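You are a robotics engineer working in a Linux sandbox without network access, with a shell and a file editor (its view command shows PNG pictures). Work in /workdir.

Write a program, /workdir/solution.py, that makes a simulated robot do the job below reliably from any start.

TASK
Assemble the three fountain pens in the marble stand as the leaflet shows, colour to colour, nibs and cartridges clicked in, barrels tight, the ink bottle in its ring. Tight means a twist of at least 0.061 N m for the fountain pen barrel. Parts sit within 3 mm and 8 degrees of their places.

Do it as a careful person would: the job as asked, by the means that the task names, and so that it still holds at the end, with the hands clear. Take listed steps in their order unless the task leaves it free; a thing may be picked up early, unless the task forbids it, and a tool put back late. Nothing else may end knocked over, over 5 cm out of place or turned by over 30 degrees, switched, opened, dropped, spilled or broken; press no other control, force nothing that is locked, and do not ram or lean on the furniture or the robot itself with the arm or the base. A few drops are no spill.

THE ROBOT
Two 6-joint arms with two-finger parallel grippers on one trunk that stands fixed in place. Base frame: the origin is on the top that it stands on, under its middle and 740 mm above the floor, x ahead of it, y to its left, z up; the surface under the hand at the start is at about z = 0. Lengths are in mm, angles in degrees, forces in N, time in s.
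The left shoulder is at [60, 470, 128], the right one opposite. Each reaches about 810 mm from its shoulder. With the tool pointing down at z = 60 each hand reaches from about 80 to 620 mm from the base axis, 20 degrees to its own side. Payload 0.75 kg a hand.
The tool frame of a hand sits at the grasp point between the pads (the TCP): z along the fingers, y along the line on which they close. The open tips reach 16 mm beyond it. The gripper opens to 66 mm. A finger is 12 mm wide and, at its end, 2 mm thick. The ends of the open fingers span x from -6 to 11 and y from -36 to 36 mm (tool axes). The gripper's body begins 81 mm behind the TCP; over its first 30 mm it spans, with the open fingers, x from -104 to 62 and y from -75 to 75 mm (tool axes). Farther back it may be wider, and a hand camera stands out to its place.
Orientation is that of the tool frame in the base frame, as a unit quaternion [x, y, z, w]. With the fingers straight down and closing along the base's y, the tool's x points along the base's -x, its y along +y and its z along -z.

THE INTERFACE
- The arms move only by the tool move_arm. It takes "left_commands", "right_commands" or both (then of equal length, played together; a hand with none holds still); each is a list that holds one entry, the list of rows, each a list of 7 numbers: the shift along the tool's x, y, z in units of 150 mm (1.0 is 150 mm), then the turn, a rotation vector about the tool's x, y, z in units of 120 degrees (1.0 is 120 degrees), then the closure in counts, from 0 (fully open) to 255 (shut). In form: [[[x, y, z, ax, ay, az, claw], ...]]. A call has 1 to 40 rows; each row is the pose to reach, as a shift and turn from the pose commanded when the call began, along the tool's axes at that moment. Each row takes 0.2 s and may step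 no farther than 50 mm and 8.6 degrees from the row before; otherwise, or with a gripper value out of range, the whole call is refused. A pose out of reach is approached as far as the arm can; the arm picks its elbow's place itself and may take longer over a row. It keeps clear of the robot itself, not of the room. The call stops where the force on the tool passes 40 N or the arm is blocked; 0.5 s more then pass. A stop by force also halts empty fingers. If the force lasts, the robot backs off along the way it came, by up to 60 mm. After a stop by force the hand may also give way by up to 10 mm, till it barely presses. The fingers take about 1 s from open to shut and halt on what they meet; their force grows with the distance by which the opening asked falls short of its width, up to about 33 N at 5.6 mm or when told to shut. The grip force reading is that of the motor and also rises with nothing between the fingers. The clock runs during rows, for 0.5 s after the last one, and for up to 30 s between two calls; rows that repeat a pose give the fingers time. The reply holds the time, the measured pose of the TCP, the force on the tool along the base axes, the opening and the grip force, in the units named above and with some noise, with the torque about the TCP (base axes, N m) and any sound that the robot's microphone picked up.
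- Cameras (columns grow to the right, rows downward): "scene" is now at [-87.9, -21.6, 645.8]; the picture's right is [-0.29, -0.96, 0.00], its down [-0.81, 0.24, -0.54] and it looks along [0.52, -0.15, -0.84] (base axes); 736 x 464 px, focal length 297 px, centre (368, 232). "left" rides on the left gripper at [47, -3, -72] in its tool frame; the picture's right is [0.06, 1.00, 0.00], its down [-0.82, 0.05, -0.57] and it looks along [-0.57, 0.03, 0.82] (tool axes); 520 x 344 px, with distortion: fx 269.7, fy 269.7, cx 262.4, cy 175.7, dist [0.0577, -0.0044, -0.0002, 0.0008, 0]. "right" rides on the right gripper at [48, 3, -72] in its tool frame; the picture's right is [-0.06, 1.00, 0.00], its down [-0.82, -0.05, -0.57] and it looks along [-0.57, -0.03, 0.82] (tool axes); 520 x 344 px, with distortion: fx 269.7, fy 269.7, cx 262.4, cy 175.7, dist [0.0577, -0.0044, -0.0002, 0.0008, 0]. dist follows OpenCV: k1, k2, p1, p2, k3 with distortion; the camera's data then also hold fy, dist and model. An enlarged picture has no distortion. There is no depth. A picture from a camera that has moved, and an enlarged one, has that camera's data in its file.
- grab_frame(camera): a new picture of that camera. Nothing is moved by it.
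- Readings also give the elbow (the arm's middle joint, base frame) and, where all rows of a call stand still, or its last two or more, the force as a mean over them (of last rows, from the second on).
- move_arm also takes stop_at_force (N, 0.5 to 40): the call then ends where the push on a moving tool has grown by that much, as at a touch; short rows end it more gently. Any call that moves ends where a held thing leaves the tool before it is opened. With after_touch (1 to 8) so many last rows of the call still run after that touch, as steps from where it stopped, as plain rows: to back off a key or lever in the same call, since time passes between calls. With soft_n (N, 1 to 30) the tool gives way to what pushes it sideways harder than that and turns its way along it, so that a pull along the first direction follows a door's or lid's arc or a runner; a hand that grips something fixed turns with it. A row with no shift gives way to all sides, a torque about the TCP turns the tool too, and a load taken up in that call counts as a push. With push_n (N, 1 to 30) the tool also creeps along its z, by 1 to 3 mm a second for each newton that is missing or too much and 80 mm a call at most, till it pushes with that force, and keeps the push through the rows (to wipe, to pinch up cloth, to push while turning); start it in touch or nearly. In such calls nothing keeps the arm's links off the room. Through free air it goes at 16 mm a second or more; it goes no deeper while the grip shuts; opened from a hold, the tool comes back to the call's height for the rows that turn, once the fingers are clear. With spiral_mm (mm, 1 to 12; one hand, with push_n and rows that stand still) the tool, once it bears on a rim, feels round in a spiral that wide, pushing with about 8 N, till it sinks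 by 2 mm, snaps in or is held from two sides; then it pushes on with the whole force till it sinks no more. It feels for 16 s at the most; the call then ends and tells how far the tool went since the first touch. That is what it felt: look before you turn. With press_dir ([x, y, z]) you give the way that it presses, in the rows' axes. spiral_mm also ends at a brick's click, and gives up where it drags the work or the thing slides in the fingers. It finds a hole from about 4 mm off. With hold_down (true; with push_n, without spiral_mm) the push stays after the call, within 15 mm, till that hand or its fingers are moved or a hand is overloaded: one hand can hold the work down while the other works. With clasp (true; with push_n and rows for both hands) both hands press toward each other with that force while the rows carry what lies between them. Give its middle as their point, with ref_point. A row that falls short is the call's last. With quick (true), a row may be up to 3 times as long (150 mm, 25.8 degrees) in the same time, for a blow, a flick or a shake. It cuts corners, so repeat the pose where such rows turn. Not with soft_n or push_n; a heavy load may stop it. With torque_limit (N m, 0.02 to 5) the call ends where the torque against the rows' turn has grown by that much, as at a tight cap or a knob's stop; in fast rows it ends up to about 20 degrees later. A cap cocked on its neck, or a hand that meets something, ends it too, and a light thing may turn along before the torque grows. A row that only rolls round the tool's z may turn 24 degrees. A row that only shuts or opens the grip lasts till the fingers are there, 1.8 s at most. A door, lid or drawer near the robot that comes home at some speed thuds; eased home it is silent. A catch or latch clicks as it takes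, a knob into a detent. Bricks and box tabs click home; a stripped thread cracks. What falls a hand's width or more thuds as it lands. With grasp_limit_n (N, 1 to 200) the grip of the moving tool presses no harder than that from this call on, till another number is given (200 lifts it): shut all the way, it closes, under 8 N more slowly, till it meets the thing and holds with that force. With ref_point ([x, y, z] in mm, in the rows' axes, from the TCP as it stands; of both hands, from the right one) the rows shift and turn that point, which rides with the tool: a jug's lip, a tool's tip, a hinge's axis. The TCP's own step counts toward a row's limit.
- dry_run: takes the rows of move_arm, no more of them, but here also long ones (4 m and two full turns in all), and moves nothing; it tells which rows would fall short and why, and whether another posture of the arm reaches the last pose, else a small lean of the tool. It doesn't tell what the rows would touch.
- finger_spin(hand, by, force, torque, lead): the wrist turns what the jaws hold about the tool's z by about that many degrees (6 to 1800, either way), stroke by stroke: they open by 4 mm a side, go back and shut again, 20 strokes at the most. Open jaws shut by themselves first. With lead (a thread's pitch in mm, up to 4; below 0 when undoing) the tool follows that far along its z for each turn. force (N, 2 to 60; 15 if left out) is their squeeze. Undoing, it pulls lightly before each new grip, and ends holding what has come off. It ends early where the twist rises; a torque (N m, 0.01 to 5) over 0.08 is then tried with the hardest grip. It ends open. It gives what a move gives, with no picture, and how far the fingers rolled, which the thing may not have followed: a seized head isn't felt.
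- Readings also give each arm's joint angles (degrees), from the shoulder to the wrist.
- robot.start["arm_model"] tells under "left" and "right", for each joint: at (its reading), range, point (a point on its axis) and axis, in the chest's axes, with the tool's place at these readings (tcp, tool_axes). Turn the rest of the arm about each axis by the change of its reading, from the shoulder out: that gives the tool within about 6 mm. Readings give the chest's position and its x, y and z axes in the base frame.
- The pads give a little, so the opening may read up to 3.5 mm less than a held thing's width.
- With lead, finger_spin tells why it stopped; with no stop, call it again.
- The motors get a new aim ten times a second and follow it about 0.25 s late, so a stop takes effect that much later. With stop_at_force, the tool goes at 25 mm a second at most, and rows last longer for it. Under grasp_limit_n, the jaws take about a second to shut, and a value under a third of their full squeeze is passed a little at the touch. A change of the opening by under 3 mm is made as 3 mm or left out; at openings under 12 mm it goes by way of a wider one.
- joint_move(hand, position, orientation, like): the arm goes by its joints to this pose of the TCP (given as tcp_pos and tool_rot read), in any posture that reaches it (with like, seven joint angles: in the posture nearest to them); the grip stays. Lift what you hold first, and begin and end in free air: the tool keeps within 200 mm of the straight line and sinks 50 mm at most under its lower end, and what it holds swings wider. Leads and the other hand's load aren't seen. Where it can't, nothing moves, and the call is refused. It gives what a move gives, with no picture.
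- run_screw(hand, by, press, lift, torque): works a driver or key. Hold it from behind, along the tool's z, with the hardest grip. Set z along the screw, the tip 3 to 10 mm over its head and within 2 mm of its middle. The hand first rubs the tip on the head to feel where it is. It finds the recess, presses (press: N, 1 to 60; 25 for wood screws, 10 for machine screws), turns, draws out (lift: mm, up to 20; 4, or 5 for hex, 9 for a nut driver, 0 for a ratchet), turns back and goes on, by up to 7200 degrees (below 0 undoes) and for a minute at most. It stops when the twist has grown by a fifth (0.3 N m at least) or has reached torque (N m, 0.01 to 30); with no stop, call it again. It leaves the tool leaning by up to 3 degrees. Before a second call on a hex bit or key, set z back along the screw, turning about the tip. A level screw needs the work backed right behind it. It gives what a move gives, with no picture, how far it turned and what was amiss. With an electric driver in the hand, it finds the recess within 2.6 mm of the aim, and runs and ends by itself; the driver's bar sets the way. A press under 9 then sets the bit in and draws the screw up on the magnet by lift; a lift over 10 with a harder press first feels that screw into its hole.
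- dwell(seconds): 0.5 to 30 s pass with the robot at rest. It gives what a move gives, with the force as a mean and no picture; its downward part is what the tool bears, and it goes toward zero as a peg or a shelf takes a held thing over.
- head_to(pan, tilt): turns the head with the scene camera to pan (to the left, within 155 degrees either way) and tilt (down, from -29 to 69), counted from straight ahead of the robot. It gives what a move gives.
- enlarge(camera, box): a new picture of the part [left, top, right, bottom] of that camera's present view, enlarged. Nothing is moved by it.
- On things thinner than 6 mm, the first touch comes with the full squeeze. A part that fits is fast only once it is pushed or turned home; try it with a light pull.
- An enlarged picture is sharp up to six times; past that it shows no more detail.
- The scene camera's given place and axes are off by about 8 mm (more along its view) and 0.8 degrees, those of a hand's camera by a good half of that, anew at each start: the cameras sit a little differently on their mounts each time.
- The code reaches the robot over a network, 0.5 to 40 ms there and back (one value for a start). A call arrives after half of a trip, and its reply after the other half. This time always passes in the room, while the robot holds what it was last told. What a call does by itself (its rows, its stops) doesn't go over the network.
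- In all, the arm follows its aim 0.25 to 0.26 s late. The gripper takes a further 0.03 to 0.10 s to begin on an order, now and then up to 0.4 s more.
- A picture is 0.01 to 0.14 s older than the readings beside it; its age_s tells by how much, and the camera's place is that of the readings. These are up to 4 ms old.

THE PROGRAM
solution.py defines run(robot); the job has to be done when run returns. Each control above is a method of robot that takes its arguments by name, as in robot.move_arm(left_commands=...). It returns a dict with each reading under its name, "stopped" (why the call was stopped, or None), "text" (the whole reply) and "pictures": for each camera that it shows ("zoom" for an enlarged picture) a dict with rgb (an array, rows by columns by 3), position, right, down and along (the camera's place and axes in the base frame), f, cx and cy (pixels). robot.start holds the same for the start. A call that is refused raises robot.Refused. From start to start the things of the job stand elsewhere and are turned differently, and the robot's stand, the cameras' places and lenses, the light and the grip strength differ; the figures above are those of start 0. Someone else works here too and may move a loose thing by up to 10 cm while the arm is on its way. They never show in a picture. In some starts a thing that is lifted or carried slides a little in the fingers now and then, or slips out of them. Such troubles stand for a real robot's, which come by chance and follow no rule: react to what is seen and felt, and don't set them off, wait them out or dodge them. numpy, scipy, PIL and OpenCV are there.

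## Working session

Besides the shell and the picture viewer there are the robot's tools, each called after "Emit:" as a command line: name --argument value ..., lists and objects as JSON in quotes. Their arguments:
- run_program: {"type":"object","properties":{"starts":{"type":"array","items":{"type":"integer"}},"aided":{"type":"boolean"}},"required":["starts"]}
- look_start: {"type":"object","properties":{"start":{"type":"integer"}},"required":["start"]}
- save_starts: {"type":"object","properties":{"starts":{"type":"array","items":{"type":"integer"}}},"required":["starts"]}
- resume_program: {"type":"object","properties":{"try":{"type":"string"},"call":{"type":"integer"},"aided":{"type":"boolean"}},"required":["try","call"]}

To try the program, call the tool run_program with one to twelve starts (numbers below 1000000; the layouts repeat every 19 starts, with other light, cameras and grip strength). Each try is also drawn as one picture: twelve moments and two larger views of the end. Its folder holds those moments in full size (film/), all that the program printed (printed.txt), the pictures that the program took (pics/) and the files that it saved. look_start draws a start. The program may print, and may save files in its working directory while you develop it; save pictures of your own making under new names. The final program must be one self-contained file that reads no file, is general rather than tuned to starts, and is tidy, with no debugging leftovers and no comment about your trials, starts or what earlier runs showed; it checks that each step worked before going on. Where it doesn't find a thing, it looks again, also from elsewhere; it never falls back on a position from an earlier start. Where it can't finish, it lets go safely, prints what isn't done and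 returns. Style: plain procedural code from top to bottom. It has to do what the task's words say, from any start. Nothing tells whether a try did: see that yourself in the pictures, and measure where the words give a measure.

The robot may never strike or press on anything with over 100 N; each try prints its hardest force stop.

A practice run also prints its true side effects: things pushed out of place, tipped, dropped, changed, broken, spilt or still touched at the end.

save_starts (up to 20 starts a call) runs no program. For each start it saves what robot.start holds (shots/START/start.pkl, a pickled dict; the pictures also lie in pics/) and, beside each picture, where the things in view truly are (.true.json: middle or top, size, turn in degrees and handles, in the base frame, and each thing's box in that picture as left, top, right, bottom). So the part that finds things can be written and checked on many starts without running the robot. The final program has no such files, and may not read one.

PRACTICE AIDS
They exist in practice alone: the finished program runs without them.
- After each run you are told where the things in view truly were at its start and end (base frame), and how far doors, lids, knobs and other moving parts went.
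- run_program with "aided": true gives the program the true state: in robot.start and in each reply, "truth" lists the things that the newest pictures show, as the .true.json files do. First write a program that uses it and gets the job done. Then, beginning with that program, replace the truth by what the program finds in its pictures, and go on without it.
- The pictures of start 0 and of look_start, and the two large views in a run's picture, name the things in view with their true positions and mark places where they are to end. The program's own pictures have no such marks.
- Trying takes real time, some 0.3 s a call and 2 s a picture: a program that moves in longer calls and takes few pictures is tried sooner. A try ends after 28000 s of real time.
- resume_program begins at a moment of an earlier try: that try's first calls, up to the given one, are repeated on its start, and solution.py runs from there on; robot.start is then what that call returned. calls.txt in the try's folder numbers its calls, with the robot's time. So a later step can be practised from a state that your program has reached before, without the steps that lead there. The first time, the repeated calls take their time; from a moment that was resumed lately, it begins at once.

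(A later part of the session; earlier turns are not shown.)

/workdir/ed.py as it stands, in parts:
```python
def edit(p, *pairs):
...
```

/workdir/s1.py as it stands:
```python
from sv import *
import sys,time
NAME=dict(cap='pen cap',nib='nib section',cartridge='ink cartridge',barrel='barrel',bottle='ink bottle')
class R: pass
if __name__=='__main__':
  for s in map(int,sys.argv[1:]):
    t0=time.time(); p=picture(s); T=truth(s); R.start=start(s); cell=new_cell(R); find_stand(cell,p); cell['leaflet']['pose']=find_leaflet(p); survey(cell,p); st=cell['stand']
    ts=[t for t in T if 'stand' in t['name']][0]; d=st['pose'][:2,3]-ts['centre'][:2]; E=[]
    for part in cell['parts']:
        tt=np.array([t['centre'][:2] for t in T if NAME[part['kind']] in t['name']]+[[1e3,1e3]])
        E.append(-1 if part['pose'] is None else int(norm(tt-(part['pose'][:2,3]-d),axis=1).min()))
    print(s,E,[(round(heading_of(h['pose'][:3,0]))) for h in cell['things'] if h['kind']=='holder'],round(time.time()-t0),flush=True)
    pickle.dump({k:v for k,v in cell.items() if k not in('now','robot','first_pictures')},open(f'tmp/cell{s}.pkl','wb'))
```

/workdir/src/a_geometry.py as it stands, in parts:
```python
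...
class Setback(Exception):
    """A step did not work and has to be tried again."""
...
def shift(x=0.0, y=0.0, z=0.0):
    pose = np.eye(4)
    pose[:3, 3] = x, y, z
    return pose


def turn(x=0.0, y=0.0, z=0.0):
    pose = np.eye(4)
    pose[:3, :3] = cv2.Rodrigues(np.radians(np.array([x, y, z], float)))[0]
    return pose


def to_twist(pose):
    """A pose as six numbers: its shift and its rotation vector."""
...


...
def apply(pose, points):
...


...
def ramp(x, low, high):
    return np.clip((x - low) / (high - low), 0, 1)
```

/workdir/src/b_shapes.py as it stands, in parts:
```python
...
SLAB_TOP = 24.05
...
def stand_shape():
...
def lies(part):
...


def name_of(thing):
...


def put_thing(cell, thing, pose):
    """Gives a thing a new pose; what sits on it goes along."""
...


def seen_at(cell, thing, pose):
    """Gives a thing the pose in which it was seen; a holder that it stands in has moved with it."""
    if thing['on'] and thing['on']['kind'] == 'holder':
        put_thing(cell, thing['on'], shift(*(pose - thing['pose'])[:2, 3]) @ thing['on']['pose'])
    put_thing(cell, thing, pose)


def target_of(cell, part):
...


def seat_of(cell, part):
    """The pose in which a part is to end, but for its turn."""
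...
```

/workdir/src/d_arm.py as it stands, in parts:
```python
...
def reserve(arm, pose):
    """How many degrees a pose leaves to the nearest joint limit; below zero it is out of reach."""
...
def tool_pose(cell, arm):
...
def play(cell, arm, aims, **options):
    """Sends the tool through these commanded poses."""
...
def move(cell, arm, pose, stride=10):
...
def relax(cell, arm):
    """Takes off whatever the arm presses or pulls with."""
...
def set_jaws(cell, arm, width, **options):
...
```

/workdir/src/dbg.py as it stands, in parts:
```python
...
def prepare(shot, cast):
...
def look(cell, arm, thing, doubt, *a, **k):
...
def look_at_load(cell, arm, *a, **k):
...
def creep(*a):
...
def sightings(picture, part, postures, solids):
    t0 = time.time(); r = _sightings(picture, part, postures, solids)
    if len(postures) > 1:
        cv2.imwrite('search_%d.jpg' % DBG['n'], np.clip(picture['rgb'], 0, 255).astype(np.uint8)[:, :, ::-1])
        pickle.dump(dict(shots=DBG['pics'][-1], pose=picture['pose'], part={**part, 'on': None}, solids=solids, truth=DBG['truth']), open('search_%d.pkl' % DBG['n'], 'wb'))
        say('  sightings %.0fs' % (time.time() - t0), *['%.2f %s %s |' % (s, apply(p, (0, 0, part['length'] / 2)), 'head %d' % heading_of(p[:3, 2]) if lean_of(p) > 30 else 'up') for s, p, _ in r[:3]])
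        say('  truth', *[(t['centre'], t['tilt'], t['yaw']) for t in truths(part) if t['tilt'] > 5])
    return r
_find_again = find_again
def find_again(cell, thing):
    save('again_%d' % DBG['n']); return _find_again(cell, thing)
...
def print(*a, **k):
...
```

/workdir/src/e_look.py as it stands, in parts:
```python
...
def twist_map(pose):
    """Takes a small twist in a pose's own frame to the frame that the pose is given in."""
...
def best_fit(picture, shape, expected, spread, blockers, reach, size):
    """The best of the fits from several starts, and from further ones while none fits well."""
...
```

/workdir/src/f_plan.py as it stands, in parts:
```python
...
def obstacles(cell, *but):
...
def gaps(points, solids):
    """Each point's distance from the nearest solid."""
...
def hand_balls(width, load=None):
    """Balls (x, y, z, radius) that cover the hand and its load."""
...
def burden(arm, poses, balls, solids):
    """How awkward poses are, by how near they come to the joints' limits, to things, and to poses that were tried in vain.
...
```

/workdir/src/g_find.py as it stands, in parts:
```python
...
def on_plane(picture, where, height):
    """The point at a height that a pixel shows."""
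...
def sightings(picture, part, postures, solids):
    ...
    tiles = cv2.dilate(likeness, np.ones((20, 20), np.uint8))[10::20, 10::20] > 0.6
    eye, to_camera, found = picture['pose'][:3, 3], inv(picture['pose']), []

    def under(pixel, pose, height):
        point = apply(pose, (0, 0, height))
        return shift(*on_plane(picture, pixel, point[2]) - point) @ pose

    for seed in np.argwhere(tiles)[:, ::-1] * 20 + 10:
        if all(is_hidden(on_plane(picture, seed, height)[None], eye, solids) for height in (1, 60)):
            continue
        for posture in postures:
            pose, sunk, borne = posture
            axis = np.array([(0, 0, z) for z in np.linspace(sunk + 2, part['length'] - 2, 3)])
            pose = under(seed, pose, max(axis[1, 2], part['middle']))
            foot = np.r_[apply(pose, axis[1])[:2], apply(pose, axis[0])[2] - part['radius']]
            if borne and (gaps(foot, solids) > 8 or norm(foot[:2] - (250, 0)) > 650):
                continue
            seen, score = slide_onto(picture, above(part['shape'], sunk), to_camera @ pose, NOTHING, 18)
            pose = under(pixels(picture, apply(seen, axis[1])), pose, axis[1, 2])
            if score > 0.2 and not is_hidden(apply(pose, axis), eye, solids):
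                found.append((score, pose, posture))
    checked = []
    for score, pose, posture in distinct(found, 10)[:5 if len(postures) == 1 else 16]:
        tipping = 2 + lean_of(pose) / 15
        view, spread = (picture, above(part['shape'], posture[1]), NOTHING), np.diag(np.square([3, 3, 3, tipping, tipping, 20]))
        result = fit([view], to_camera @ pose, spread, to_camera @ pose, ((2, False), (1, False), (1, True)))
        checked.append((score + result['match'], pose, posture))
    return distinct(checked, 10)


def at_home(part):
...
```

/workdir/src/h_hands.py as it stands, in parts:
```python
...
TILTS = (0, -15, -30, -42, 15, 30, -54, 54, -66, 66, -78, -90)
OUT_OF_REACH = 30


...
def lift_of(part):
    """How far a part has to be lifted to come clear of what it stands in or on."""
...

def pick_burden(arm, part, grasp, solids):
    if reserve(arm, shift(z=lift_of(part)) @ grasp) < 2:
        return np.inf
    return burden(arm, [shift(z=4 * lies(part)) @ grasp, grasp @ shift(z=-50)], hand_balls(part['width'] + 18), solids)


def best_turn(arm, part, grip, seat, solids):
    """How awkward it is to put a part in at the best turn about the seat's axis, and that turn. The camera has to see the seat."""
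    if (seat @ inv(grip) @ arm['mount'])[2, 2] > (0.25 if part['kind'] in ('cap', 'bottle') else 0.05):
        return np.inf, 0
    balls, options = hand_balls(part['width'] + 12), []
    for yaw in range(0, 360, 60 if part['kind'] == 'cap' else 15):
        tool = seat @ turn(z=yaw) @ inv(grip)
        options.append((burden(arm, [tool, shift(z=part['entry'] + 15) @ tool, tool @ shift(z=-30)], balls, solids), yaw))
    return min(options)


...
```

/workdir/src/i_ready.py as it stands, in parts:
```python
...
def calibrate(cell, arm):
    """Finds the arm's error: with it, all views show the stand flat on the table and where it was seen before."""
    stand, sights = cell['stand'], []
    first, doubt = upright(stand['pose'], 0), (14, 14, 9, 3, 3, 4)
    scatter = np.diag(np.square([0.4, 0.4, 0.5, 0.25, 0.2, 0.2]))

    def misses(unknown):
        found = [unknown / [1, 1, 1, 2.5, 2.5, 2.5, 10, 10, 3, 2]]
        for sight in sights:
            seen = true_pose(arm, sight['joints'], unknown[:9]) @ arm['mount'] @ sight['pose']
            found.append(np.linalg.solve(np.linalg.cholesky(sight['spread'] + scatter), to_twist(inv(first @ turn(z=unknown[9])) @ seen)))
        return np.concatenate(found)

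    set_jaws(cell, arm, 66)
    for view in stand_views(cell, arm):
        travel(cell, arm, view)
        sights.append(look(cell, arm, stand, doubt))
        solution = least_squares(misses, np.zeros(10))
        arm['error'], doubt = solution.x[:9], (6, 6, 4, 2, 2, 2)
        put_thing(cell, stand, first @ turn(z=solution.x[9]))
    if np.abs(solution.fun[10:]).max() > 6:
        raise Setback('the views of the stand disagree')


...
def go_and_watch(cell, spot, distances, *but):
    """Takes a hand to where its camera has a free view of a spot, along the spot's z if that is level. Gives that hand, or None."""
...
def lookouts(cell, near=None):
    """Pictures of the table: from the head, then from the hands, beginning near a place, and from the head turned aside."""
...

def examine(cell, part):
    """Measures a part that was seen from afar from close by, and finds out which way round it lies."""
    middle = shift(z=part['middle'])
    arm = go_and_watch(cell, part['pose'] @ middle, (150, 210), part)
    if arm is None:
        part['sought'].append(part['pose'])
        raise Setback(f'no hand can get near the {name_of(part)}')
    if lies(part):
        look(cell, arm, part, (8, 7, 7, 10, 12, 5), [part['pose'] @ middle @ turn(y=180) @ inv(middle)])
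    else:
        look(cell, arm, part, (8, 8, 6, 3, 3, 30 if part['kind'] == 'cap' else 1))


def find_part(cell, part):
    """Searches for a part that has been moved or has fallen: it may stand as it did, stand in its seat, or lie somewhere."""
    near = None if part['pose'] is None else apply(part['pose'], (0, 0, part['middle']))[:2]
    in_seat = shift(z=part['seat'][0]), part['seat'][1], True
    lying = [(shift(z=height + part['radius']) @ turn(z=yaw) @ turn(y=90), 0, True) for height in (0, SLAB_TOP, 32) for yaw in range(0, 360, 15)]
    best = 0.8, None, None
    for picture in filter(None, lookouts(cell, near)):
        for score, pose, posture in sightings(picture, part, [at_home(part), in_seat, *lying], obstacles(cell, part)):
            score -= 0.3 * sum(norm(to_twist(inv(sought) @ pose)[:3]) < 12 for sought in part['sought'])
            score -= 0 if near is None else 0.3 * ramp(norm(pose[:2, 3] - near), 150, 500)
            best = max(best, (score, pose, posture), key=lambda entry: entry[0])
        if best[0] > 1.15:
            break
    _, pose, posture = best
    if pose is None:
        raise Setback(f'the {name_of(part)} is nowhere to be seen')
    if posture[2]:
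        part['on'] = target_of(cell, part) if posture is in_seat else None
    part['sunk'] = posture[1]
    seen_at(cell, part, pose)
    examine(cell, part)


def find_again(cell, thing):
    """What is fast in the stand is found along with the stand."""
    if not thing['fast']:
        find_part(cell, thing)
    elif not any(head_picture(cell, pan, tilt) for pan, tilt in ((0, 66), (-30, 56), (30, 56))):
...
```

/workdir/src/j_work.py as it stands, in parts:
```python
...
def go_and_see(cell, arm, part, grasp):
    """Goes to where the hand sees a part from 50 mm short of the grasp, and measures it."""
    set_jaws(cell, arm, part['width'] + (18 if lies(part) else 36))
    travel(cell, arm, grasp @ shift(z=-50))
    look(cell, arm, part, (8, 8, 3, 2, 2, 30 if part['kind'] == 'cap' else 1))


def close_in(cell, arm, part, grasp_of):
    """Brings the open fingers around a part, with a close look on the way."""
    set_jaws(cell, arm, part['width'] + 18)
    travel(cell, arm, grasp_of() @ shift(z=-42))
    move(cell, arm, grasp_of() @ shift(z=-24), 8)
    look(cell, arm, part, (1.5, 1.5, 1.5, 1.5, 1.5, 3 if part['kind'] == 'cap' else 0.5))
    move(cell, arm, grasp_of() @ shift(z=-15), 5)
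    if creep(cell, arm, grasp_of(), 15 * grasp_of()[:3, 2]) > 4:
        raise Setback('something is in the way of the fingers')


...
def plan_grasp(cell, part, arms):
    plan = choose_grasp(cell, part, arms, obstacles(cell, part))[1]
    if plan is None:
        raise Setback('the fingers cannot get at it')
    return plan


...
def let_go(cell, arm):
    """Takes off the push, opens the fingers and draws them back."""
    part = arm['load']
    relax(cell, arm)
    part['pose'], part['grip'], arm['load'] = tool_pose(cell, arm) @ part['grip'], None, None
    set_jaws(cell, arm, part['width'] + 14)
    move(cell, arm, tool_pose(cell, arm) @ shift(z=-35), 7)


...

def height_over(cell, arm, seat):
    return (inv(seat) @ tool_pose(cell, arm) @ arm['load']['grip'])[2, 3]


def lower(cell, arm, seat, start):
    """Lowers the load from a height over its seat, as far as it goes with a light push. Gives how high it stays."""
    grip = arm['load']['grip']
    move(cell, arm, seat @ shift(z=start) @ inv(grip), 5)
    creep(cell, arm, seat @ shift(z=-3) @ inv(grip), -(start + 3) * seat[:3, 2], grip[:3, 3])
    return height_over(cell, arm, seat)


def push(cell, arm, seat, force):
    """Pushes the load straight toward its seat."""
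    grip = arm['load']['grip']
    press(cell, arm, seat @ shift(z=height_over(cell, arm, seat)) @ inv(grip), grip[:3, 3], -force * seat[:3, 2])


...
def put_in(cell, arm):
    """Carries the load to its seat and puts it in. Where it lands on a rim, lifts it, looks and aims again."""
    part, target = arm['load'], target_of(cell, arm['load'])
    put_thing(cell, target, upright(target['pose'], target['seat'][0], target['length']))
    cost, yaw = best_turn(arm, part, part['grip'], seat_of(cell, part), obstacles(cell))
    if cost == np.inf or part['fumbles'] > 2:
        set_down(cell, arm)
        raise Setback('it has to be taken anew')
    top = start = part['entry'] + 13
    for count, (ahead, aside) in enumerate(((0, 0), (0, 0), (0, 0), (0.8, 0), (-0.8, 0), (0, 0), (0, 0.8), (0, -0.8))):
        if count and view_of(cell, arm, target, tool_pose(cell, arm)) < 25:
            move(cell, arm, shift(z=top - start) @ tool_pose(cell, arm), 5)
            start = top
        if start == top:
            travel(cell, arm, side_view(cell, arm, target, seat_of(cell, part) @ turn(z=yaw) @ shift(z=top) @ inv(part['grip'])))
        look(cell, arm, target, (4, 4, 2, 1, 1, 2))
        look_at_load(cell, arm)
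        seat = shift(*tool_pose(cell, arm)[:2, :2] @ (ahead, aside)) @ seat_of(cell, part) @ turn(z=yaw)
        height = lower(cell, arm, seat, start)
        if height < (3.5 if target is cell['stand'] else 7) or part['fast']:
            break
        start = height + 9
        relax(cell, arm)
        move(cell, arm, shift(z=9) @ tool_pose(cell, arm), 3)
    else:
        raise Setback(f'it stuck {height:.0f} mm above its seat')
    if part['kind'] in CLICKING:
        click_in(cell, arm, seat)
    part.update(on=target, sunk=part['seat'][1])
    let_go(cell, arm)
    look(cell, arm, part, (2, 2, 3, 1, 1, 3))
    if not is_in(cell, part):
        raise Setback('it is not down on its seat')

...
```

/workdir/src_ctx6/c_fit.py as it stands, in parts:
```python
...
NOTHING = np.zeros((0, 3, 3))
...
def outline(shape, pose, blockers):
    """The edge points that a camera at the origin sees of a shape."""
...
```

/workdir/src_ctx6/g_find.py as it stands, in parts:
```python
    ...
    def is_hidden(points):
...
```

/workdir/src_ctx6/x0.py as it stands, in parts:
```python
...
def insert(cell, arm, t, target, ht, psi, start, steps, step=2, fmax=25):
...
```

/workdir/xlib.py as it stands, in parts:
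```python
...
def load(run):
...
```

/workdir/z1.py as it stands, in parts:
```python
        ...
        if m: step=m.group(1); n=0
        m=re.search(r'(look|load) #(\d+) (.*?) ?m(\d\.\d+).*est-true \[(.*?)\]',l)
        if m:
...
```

```bash
cd /workdir; for d in runs/025_* runs/027_* runs/030_*; do grep -h "look #4 stand" $d/trace.txt | sed 's/.*est-true//; s/tilt.*//' | tr -d '\n'; grep -h "calibrate" $d/trace.txt | sed 's/.*error//; s/mount.*//' | tr -d '[]' | awk '{printf " | %s %s %s",$7,$8,$9}'; echo; done | tr -s ' ' | paste - - | cut -c1-150
```

```text
 [14. -2. -0.7] | 11.4 -7. 0.1 | 7.6 -0.2 -3.5	 [ 6.2 14.1 0.6] | 1.4 14.9 -0.1 | 2.7 9.7 0.6
 [ 6.5 8. -0.3] | 3.6 8.5 -1.3 | 5.7 1.5 -1.4	 [-10.9 8.6 -0.7] | 0.4 9.6 0.4 | -6.2 9.1 -0.2
 [10. -5.9 -1.2] | 1.8 -1. 0. | 3.5 -8.1 1.7	 [-6.9 7.4 0.4] | -5.5 7.2 -1.4 | -3.1 4.8 -0.4
 [-9.8 3.5 -0.7] | 3.2 -3.2 -3.2 | -7.4 7.2 2.9	 [-5. 3.1 -0.5] | -4.9 3.5 -0.6 | -5.5 -0.2 -0.2
 [16.8 8.1 -0.2] | -1. -1. -1.1 | 14.5 7.5 0.1	 [ 8.1 -4. -0.8] | 3.6 -1.2 1.3 | 1.5 -2.9 -2.1
 [-25.5 -1.2 -0.9] | -11.2 7.4 2.2 | -18.1 -7.3 -1.	 [ 5.2 5.2 -0.5] | 11. 4.7 0.4 | 5.8 7. 0.
 [-14. 0.9 -0.7] | -14.2 0.7 0.5 | -14. 1.1 0.3	 [ 3. 1.6 -0.4] | 1.3 2.7 -1. | 4.4 1.8 -0.7
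 [-3.7 -9.1 -0.2] | 5.4 -14. -1.9 | -0.7 -4.8 2.2	 [-1.1 -2.7 0.4] | -1.6 -2.6 -1.6 | -3.7 -4.8 -0.6
 [-11. 1.7 -0.6] | -18.2 -2.1 0. | -5.6 -1.4 -0.4	 [-11.1 12.5 0. ] | -14.9 14.6 -2.2 | -7.5 13.7 -0.8
 [-3.2 -0.3 -0.8] | -3.5 2.3 -0.7 | 5.6 -3.7 -0.8	 [-8.7 -0.8 -0.2] | -4.2 -1.9 -0.4 | -7.4 -2.4 -2.2
 [-5.8 -5.6 0.7] | -9. -3.8 -1.5 | -2. -8.5 -3.2	 [ 9.9 5.5 -0.3] | 6.6 4.9 -0.5 | 8.2 -2.3 -2.
 [-7.8 4.3 -0.4] | 3.2 7.3 -2.2 | 1. 4.4 -0.1	 [-26.6 -3.2 -0.3] | -14.6 4.6 0.2 | -23.4 -1.7 0.3
 [-8.6 -1.7 -0.7] | -3.1 3.2 -1. | 2.8 -3.3 -2.3	 [13.9 -0. 0.4] | 13. -0.8 1.8 | 5.5 2.4 -1.3
 [15. 9.3 0.1] | 4.8 4.7 -0.1 | 18.5 7. -1.3	 [-14.7 6.1 -0.1] | -6.7 7. -1.7 | -11.8 8.2 -1.7
 [-7. -7.5 -0.4] | 1.5 -2.5 1.7 | -5.1 -10.9 -1.7	 [16.4 4.5 -1.9] | 10.5 9.9 -0.9 | 7.2 -1.8 -1.2
 [-16.2 -5.3 -0.3] | -1.2 -10. -4. | -8.7 -0.7 -0.9	 [10.7 -0.5 -0.4] | 5.8 -1.4 -1. | 4.9 -2.1 -1.
 [ 3.7 10.9 0.3] | -0.4 10.6 -1.1 | 13.6 8.3 -1.3	 [-0.4 2.1 -0.5] | 4.5 5.1 -1.2 | 7.7 0.4 0.7
```

```bash
cd /workdir; cat > tmp/e.py <<'E'
import sys; sys.path.insert(0,'/workdir')
from ed import edit
edit('src/b_shapes.py',("shift(*(pose - thing['pose'])[:2, 3])","shift(*(pose - thing['pose'])[:3, 3])"))
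edit('src/i_ready.py',("(14, 14, 9, 3, 3, 4)","(20, 20, 9, 3, 3, 4)"),("2.5, 10, 10, 3, 2]","2.5, 14, 10, 3, 2]"),
(("def examine(cell, part):","def find_again"),'''def examine(cell, part):
    """Measures from close by a part that was seen from afar, also which way round it lies. Tells whether it is there."""
    middle = shift(z=part['middle'])
    arm = go_and_watch(cell, part['pose'] @ middle, (150, 210), part)
    if arm:
        doubt = (8, 7, 7, 10, 14, 5) if lies(part) else (8, 8, 6, 6, 6, 30 if part['kind'] == 'cap' else 1)
        with suppress(Setback):
            if look(cell, arm, part, doubt, [part['pose'] @ middle @ turn(y=180) @ inv(middle)] * int(lies(part)))['match'] > 0.6:
                return True
        arm['tried'].append(tool_pose(cell, arm))
    return False


def fallen_postures(part):
    """A part may lie on the table, the stand or a holder, or lean against one with either end up."""
    def posture(height, lean, yaw):
        rise = part['radius'] * np.sin(np.radians(lean)) - part['length'] * min(np.cos(np.radians(lean)), 0)
        return shift(z=height + rise) @ turn(z=yaw) @ turn(y=lean), 0, True

    return [posture(height, lean, yaw) for height, lean in ((0, 90), (SLAB_TOP, 90), (32, 90), (0, 52), (0, 128)) for yaw in range(0, 360, 15)]


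def find_part(cell, part):
    """Searches for a part that has been moved or has fallen: it may stand as it did, stand in its seat, or lie somewhere."""
    before, holder = part['pose'], part['on'] if part['on'] and part['on']['kind'] == 'holder' else None
    near = None if before is None else apply(before, (0, 0, part['middle']))[:2]
    home, in_seat = at_home(part), (shift(z=part['seat'][0]), part['seat'][1], True)

    def promise(sighting):
        score, pose, _ = sighting
        failures = sum(norm(to_twist(inv(sought) @ pose)[:3]) < 12 for sought in part['sought'])
        return score - 0.3 * failures - (0 if near is None else 0.3 * ramp(norm(pose[:2, 3] - near), 150, 500))

    for picture in filter(None, lookouts(cell, near)):
        for postures, least in (([home, in_seat], 1.0), (fallen_postures(part), 0.85)):
            best = max(sightings(picture, part, postures, obstacles(cell, part)), key=promise, default=None)
            if best and promise(best) > least:
                _, pose, posture = best
                part.update(pose=pose, sunk=posture[1], on=target_of(cell, part) if posture is in_seat else None)
                if examine(cell, part):
                    if holder and posture is home:
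                        put_thing(cell, holder, shift(*(part['pose'] - before)[:3, 3]) @ holder['pose'])
                        part['on'] = holder
                    return
    raise Setback(f'the {name_of(part)} is nowhere to be seen')


'''))
edit('src/g_find.py',("""        if all(is_hidden(on_plane(picture, seed, height)[None], eye, solids) for height in (1, 60)):
            continue
""","""        places = np.array([on_plane(picture, seed, height) for height in (1, 60)])
        if norm(places[1, :2] - (250, 0)) > 560 or all(is_hidden(place[None], eye, solids) for place in places):
            continue
"""),("""            foot = np.r_[apply(pose, axis[1])[:2], apply(pose, axis[0])[2] - part['radius']]
            if borne and (gaps(foot, solids) > 8 or norm(foot[:2] - (250, 0)) > 650):
""","""            if borne and gaps(apply(pose, axis[1:] if pose[2, 2] > 0 else axis[:2]), solids).min() > part['radius'] + 8:
"""),("[:5 if len(postures) == 1 else 16]","[:5 if len(postures) < 3 else 16]"))
edit('src/h_hands.py',(("def pick_burden","def best_turn"),'''def gape_for(part):
    """How wide the fingers are opened to go around a part."""
    return part['width'] + (10 if lies(part) else 18)


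def pick_burden(arm, part, grasp, solids):
    """How awkward a grasp is. In the last resort the fingertips have to find their way in beside a loose part."""
    if reserve(arm, shift(z=lift_of(part)) @ grasp) < 2:
        return np.inf
    balls = hand_balls(gape_for(part))
    cost = burden(arm, [shift(z=4 * lies(part)) @ grasp, grasp @ shift(z=-50)], balls, solids)
    if cost == np.inf and part['on'] is None:
        return CRAMPED + burden(arm, [grasp @ shift(z=-13), grasp @ shift(z=-50)], balls, solids)
    return cost


'''),("OUT_OF_REACH = 30\n","OUT_OF_REACH, CRAMPED = 30, 45\n"))
edit('src/j_work.py',("set_jaws(cell, arm, part['width'] + (18 if lies(part) else 36))","set_jaws(cell, arm, gape_for(part) + (8 if lies(part) else 18))"),
("    set_jaws(cell, arm, part['width'] + 18)\n","    set_jaws(cell, arm, gape_for(part))\n"),
("""    if plan is None:
        raise Setback('the fingers cannot""","""    if plan is None:
        cell['missing'] = part
        raise Setback('the fingers cannot"""),
(("def lower(","def push("),'''def is_down(cell, arm, seat):
    """Whether the load is past the rim of what takes it."""
    return arm['load']['fast'] or height_over(cell, arm, seat) < (3.5 if arm['load']['kind'] in ('cap', 'bottle') else 7)


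def lower(cell, arm, seat, start):
    """Lowers the load from a height over its seat with a light push, and wriggles it where it catches on a rim."""
    grip = arm['load']['grip']
    move(cell, arm, seat @ shift(z=start) @ inv(grip), 5)
    creep(cell, arm, seat @ shift(z=-3) @ inv(grip), -(start + 3) * seat[:3, 2], grip[:3, 3])
    for angle in (8, 16, 8):
        if not is_down(cell, arm, seat):
            play(cell, arm, [arm['aim'] @ turn(z=angle * share) for share in (0.5, 1, 0.5, 0, -0.5, -1, -0.5, 0)])


'''),
(("        look(cell, arm, target, (4, 4, 2, 1, 1, 2))","        relax(cell, arm)\n        move(cell, arm, shift(z=9)"),'''        look_at_target(cell, arm, target, count > 0)
        look_at_load(cell, arm)
        seat = shift(*tool_pose(cell, arm)[:2, :2] @ (ahead, aside)) @ seat_of(cell, part) @ turn(z=yaw)
        lower(cell, arm, seat, start)
        if is_down(cell, arm, seat):
            break
        start = height_over(cell, arm, seat) + 9
'''),("f'it stuck {height:.0f} mm above its seat'","f'it stuck {start - 9:.0f} mm above its seat'"),
("def height_over(",'''def look_at_target(cell, arm, target, touched):
    """Measures what is to take the load. A pen that the load has touched may hang on it; it is then to go down with it."""
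    look(cell, arm, target, (4, 4, 2, 1, 1, 2), [shift(z=11) @ target['pose']] * (touched and target is not cell['stand']))
    rise = target['pose'][2, 3] - target['seat'][0]
    if rise > 6:
        put_thing(cell, target, shift(z=-rise) @ target['pose'])


def height_over('''),
("(0, 0), (0, 0), (0, 0), (0.8, 0), (-0.8, 0), (0, 0), (0, 0.8), (0, -0.8)","(0, 0), (0, 0), (-1, 0), (0, 1), (0, -1), (1, 0)"))
edit('src/dbg.py',("if len(postures) > 1:","if len(postures) > 2 or len(postures) > 1 and r:"))
E
python3 tmp/e.py; grep -n "sunk\b" src/c_fit.py | head -2; python3 s1.py 0 5 13 2>&1 | tail -3
cat > c1.py <<'E'
from lib import *
import sys,time
rng=np.random.default_rng(0)
for d in sys.argv[1:]:
    m=pickle.load(open(d+'/m_001.pkl','rb')); shot,cast=m['shots'][0]; p=prepare(shot,cast); out=[]
    if p['f']>300: print('zoomed',round(p['f']),end=' ')
    shape=stand_shape(); spread=np.diag(np.square([20,20,9,3,3,4.]))
    for off in (0,25,40,50,60):
        e=m['result']@turn(z=rng.uniform(0,360)); e=m['result']@shift(*(turn(z=rng.uniform(0,360))[:2,0]*off),rng.normal()*6)@turn(*rng.normal(size=3)*2)
        pts=outline(shape,e,NOTHING)['point']; lever=twist_map(inv(shift(*pts.mean(0))))[:3]; doubt=2.5*np.sqrt(np.linalg.eigvalsh(lever@spread@lever.T)[-1])+1
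        r=best_fit(p,shape,e,spread,m['blockers'],doubt*p['f']/apply(e,pts.mean(0))[2],np.ptp(pts,axis=0).max())
        out.append('%d:%.2f/%.1f'%(off,r['match'],norm((r['pose']-m['result'])[:3,3])))
    print(d[5:],*out)
E
python3 c1.py runs/030_*
```

```text
0 [4, 5, 6, 5, 7, 6, 4, 2, 2, 2, 3, 0, 5] [-167, -162] 13
5 [1, 3, 3, 4, 5, 5, 4, 4, 2, 2, 4, 2, 2] [-173, -175] 14
13 [4, 2, 2, 4, 4, 3, 2, 1, 1, 2, 2, 1, 2] [-168, 167] 13
zoomed 334 030_start32 0:0.96/0.0 25:0.54/12.4 40:0.48/14.5 50:0.69/51.9 60:0.69/51.9
zoomed 391 030_start34 0:0.87/0.0 25:0.87/0.0 40:0.87/0.0 50:0.87/0.0 60:0.88/0.0
zoomed 353 030_start35 0:0.86/0.0 25:0.86/0.0 40:0.86/0.0 50:0.60/51.8 60:0.55/52.0
zoomed 403 030_start36 0:0.79/0.0 25:0.80/0.0 40:0.50/51.1 50:0.44/52.0 60:0.46/51.1
zoomed 352 030_start37 0:0.92/0.0 25:0.92/0.0 40:0.92/0.0 50:0.92/0.0 60:0.92/0.0
zoomed 348 030_start38 0:0.87/0.0 25:0.87/0.0 40:0.57/52.0 50:0.56/51.9 60:0.56/51.9
zoomed 382 030_start39 0:0.84/0.1 25:0.60/52.0 40:0.60/52.0 50:0.84/0.0 60:0.43/52.9
zoomed 347 030_start41 0:0.95/0.0 25:0.95/0.0 40:0.95/0.0 50:0.24/24.4 60:0.84/52.0
zoomed 319 030_start43 0:0.84/0.0 25:0.84/0.0 40:0.84/0.0 50:0.85/0.0 60:0.53/52.0
zoomed 373 030_start44 0:0.89/0.0 25:0.89/0.0 40:0.89/0.0 50:0.89/0.0 60:0.90/0.0
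zoomed 330 030_start47 0:0.28/4.7 25:0.31/21.7 40:0.56/52.1 50:0.29/66.6 60:0.35/19.6
zoomed 347 030_start51 0:0.95/0.0 25:0.95/0.0 40:0.47/22.4 50:0.68/51.9 60:0.34/50.2
```

```bash
cd /workdir; ls; ls src; wc -l src/*.py; cat conf.txt; cat build.sh; cat c1.py
```

```text
__pycache__
ba.py
build.sh
c1.py
conf.txt
d1.py
d2.py
ed.py
exp.py
fr.py
h1.py
k1.py
k2.py
lg.py
lib.py
m1.py
m2.py
m3.py
m4.py
m5.py
m6.py
m7.py
mont.py
mv.py
p1.py
p2.py
pics
resume.txt
runs
s1.py
s2.py
shapes0.py
shots
solution.py
src
src_ctx2
src_ctx3
src_ctx4
src_ctx5
src_ctx6
st.py
start0
sv.py
t1.py
t2.py
t3.py
t4.py
t5.py
t6.py
t7.py
tmp
tr.sh
vis0.py
xlib.py
z1.py
a_geometry.py
b_shapes.py
c_fit.py
d_arm.py
dbg.py
e_look.py
f_plan.py
g_find.py
h_hands.py
i_ready.py
j_work.py
k_job.py
x0.py
x1.py
x2.py
x3.py
x4.py
    74 src/a_geometry.py
   170 src/b_shapes.py
   213 src/c_fit.py
   187 src/d_arm.py
   171 src/dbg.py
   123 src/e_look.py
   137 src/f_plan.py
   163 src/g_find.py
    67 src/h_hands.py
   168 src/i_ready.py
   259 src/j_work.py
    91 src/k_job.py
    62 src/x0.py
     8 src/x1.py
    13 src/x2.py
    16 src/x3.py
    44 src/x4.py
  1966 total
{'undo': 35, 'trials': [('roll', 0, 0), ('roll', 0, 0), ('roll', -1, 0), ('roll', 1, 0), ('roll', -2, 0), ('roll', 0, 1), ('roll', 0, -1), ('roll', -1, 1), ('roll', -1, -1), ('roll', -1, 0), ('roll', -2, 0), ('roll', -3, 0), ('spiral', 1, 0), ('spiral', 0, 1.5), ('spiral', 0, 0), ('spiral', 0, -1.5)]}
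#!/bin/sh
cd /workdir/src; cat [a-k]_*.py "$@" > ../solution.py; python3 -m py_compile ../solution.py
from lib import *
import sys,time
rng=np.random.default_rng(0)
for d in sys.argv[1:]:
    m=pickle.load(open(d+'/m_001.pkl','rb')); shot,cast=m['shots'][0]; p=prepare(shot,cast); out=[]
    if p['f']>300: print('zoomed',round(p['f']),end=' ')
    shape=stand_shape(); spread=np.diag(np.square([20,20,9,3,3,4.]))
    for off in (0,25,40,50,60):
        e=m['result']@turn(z=rng.uniform(0,360)); e=m['result']@shift(*(turn(z=rng.uniform(0,360))[:2,0]*off),rng.normal()*6)@turn(*rng.normal(size=3)*2)
        pts=outline(shape,e,NOTHING)['point']; lever=twist_map(inv(shift(*pts.mean(0))))[:3]; doubt=2.5*np.sqrt(np.linalg.eigvalsh(lever@spread@lever.T)[-1])+1
        r=best_fit(p,shape,e,spread,m['blockers'],doubt*p['f']/apply(e,pts.mean(0))[2],np.ptp(pts,axis=0).max())
        out.append('%d:%.2f/%.1f'%(off,r['match'],norm((r['pose']-m['result'])[:3,3])))
    print(d[5:],*out)
```

```bash
cd /workdir; cat src/i_ready.py
```

```text
# ---------------------------------------------------------------- getting a hand ready

def stand_views(cell, arm):
    """Four poses, as unlike each other as the arm allows, from which its camera sees the stand."""
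    stand, balls, solids = cell['stand']['pose'], hand_balls(66), obstacles(cell)
    heading, views = heading_of(stand[:3, 3] - arm['shoulder']), []
    for distance, tilts in ((125, (5, -20)), (125, (-35,)), (190, (-20, -35)), (260, (-35, -45))):
        if len(views) < 10:
            poses = [pointing_down(apply(stand, (x, 0, SLAB_TOP)), heading + yaw, tilt) @ shift(30, 0, -distance)
                     for x, yaw, tilt in product((-45, 0, 45), (-70, -35, 0, 35, 70), tilts)]
            views += [pose for pose in poses if reserve(arm, pose) > 6 and clearance(arm, [pose], balls, solids).min() > 35]
    if len(views) < 4:
        raise Setback(f"the {arm['name']} hand cannot get a view of the stand")
    best = [min(views, key=lambda pose: np.abs(joints(arm, pose)[3::2]).sum())]
    while len(best) < 4:
        best.append(max(views, key=lambda pose: min(norm(to_twist(inv(other) @ pose)) for other in best)))
    return best


def calibrate(cell, arm):
    """Finds the arm's error: with it, all views show the stand flat on the table and where it was seen before."""
    stand, sights = cell['stand'], []
    first, doubt = upright(stand['pose'], 0), (20, 20, 9, 3, 3, 4)
    scatter = np.diag(np.square([0.4, 0.4, 0.5, 0.25, 0.2, 0.2]))

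    def misses(unknown):
        found = [unknown / [1, 1, 1, 2.5, 2.5, 2.5, 14, 10, 3, 2]]
        for sight in sights:
            seen = true_pose(arm, sight['joints'], unknown[:9]) @ arm['mount'] @ sight['pose']
            found.append(np.linalg.solve(np.linalg.cholesky(sight['spread'] + scatter), to_twist(inv(first @ turn(z=unknown[9])) @ seen)))
        return np.concatenate(found)

    set_jaws(cell, arm, 66)
    for view in stand_views(cell, arm):
        travel(cell, arm, view)
        sights.append(look(cell, arm, stand, doubt))
        solution = least_squares(misses, np.zeros(10))
        arm['error'], doubt = solution.x[:9], (6, 6, 4, 2, 2, 2)
        put_thing(cell, stand, first @ turn(z=solution.x[9]))
    if np.abs(solution.fun[10:]).max() > 6:
        raise Setback('the views of the stand disagree')


def make_ready(cell, arm):
    """Clears the other arm away. Before an arm's first work, measures its camera and its joints."""
    for other in cell['arms']:
        if other is not arm or not arm['ready']:
            park(cell, other)
    cell['arm'] = arm
    if not arm['ready']:
        find_mount(cell, arm)
        calibrate(cell, arm)
        arm['ready'] = True


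# ---------------------------------------------------------------- searching

def head_picture(cell, pan, tilt):
    """A picture of the table with the arms out of the way, or None if it does not show the stand."""
    for arm in cell['arms']:
        park(cell, arm)
    command(cell, 'head_to', pan=pan, tilt=tilt)
    picture = wide_picture(cell, 'scene', 1000)
    if not find_stand(cell, picture):
        return None
    if cell['leaflet']['pose'] is None:
        cell['leaflet']['pose'] = find_leaflet(picture)
    return picture


def go_and_watch(cell, spot, distances, *but):
    """Takes a hand to where its camera has a free view of a spot, along the spot's z if that is level. Gives that hand, or None."""
    balls, solids, best = hand_balls(66), obstacles(cell, *but), (np.inf, None, None)
    for distance, arm, yaw, tilt in product(distances, cell['arms'], range(0, 360, 30), (15, 0, -15, -30)):
        pose = pointing_down(spot[:3, 3], yaw, tilt) @ shift(*-apply(arm['mount'], (0, 0, distance)))
        cost = distance / 50 + abs(tilt) / 30 + 2 * abs(turn(z=yaw)[:3, 1] @ spot[:3, 2]) + (arm is not cell['arm']) + 2 * (not arm['ready'])
        if cost < best[0]:
            cost += burden(arm, [pose], balls, solids)
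            cost += 10 * (cost < best[0] and is_hidden(spot[None, :3, 3], apply(pose, arm['mount'][:3, 3]), solids))
            best = min(best, (cost, arm, pose), key=lambda entry: entry[0])
    _, arm, pose = best
    if arm:
        make_ready(cell, arm)
        set_jaws(cell, arm, 66)
        travel(cell, arm, pose)
    return arm


def lookouts(cell, near=None):
    """Pictures of the table: from the head, then from the hands, beginning near a place, and from the head turned aside."""
    yield head_picture(cell, 0, 66)
    places = [np.array(place) for place in product((150, 370), (-300, -100, 100, 300))]
    if near is not None:
        places = [near] * 3 + sorted(places, key=lambda place: norm(place - near))
    for place in places if cell['stand']['pose'] is not None else []:
        arm = go_and_watch(cell, shift(*place, 60), (280,))
        if arm:
            arm['tried'].append(tool_pose(cell, arm))
            yield {**wide_picture(cell, arm['name'], 620), 'pose': tool_pose(cell, arm) @ arm['mount']}
    for pan in (-40, 40):
        yield head_picture(cell, pan, 56)


def find_everything(cell):
    for picture in filter(None, lookouts(cell)):
        survey(cell, picture)
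        if all(part['pose'] is not None for part in cell['parts']):
            break
    if cell['stand']['pose'] is None:
        raise Setback('the stand is nowhere to be seen')


def examine(cell, part):
    """Measures from close by a part that was seen from afar, also which way round it lies. Tells whether it is there."""
    middle = shift(z=part['middle'])
    arm = go_and_watch(cell, part['pose'] @ middle, (150, 210), part)
    if arm:
        doubt = (8, 7, 7, 10, 14, 5) if lies(part) else (8, 8, 6, 6, 6, 30 if part['kind'] == 'cap' else 1)
        with suppress(Setback):
            if look(cell, arm, part, doubt, [part['pose'] @ middle @ turn(y=180) @ inv(middle)] * int(lies(part)))['match'] > 0.6:
                return True
        arm['tried'].append(tool_pose(cell, arm))
    return False


def fallen_postures(part):
    """A part may lie on the table, the stand or a holder, or lean against one with either end up."""
    def posture(height, lean, yaw):
        rise = part['radius'] * np.sin(np.radians(lean)) - part['length'] * min(np.cos(np.radians(lean)), 0)
        return shift(z=height + rise) @ turn(z=yaw) @ turn(y=lean), 0, True

    return [posture(height, lean, yaw) for height, lean in ((0, 90), (SLAB_TOP, 90), (32, 90), (0, 52), (0, 128)) for yaw in range(0, 360, 15)]


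def find_part(cell, part):
    """Searches for a part that has been moved or has fallen: it may stand as it did, stand in its seat, or lie somewhere."""
    before, holder = part['pose'], part['on'] if part['on'] and part['on']['kind'] == 'holder' else None
    near = None if before is None else apply(before, (0, 0, part['middle']))[:2]
    home, in_seat = at_home(part), (shift(z=part['seat'][0]), part['seat'][1], True)

    def promise(sighting):
        score, pose, _ = sighting
        failures = sum(norm(to_twist(inv(sought) @ pose)[:3]) < 12 for sought in part['sought'])
        return score - 0.3 * failures - (0 if near is None else 0.3 * ramp(norm(pose[:2, 3] - near), 150, 500))

    for picture in filter(None, lookouts(cell, near)):
        for postures, least in (([home, in_seat], 1.0), (fallen_postures(part), 0.85)):
            best = max(sightings(picture, part, postures, obstacles(cell, part)), key=promise, default=None)
            if best and promise(best) > least:
                _, pose, posture = best
                part.update(pose=pose, sunk=posture[1], on=target_of(cell, part) if posture is in_seat else None)
                if examine(cell, part):
                    if holder and posture is home:
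                        put_thing(cell, holder, shift(*(part['pose'] - before)[:3, 3]) @ holder['pose'])
                        part['on'] = holder
                    return
    raise Setback(f'the {name_of(part)} is nowhere to be seen')


def find_again(cell, thing):
    """What is fast in the stand is found along with the stand."""
    if not thing['fast']:
        find_part(cell, thing)
    elif not any(head_picture(cell, pan, tilt) for pan, tilt in ((0, 66), (-30, 56), (30, 56))):
        raise Setback('the stand is nowhere to be seen')
    cell['missing'] = None
```

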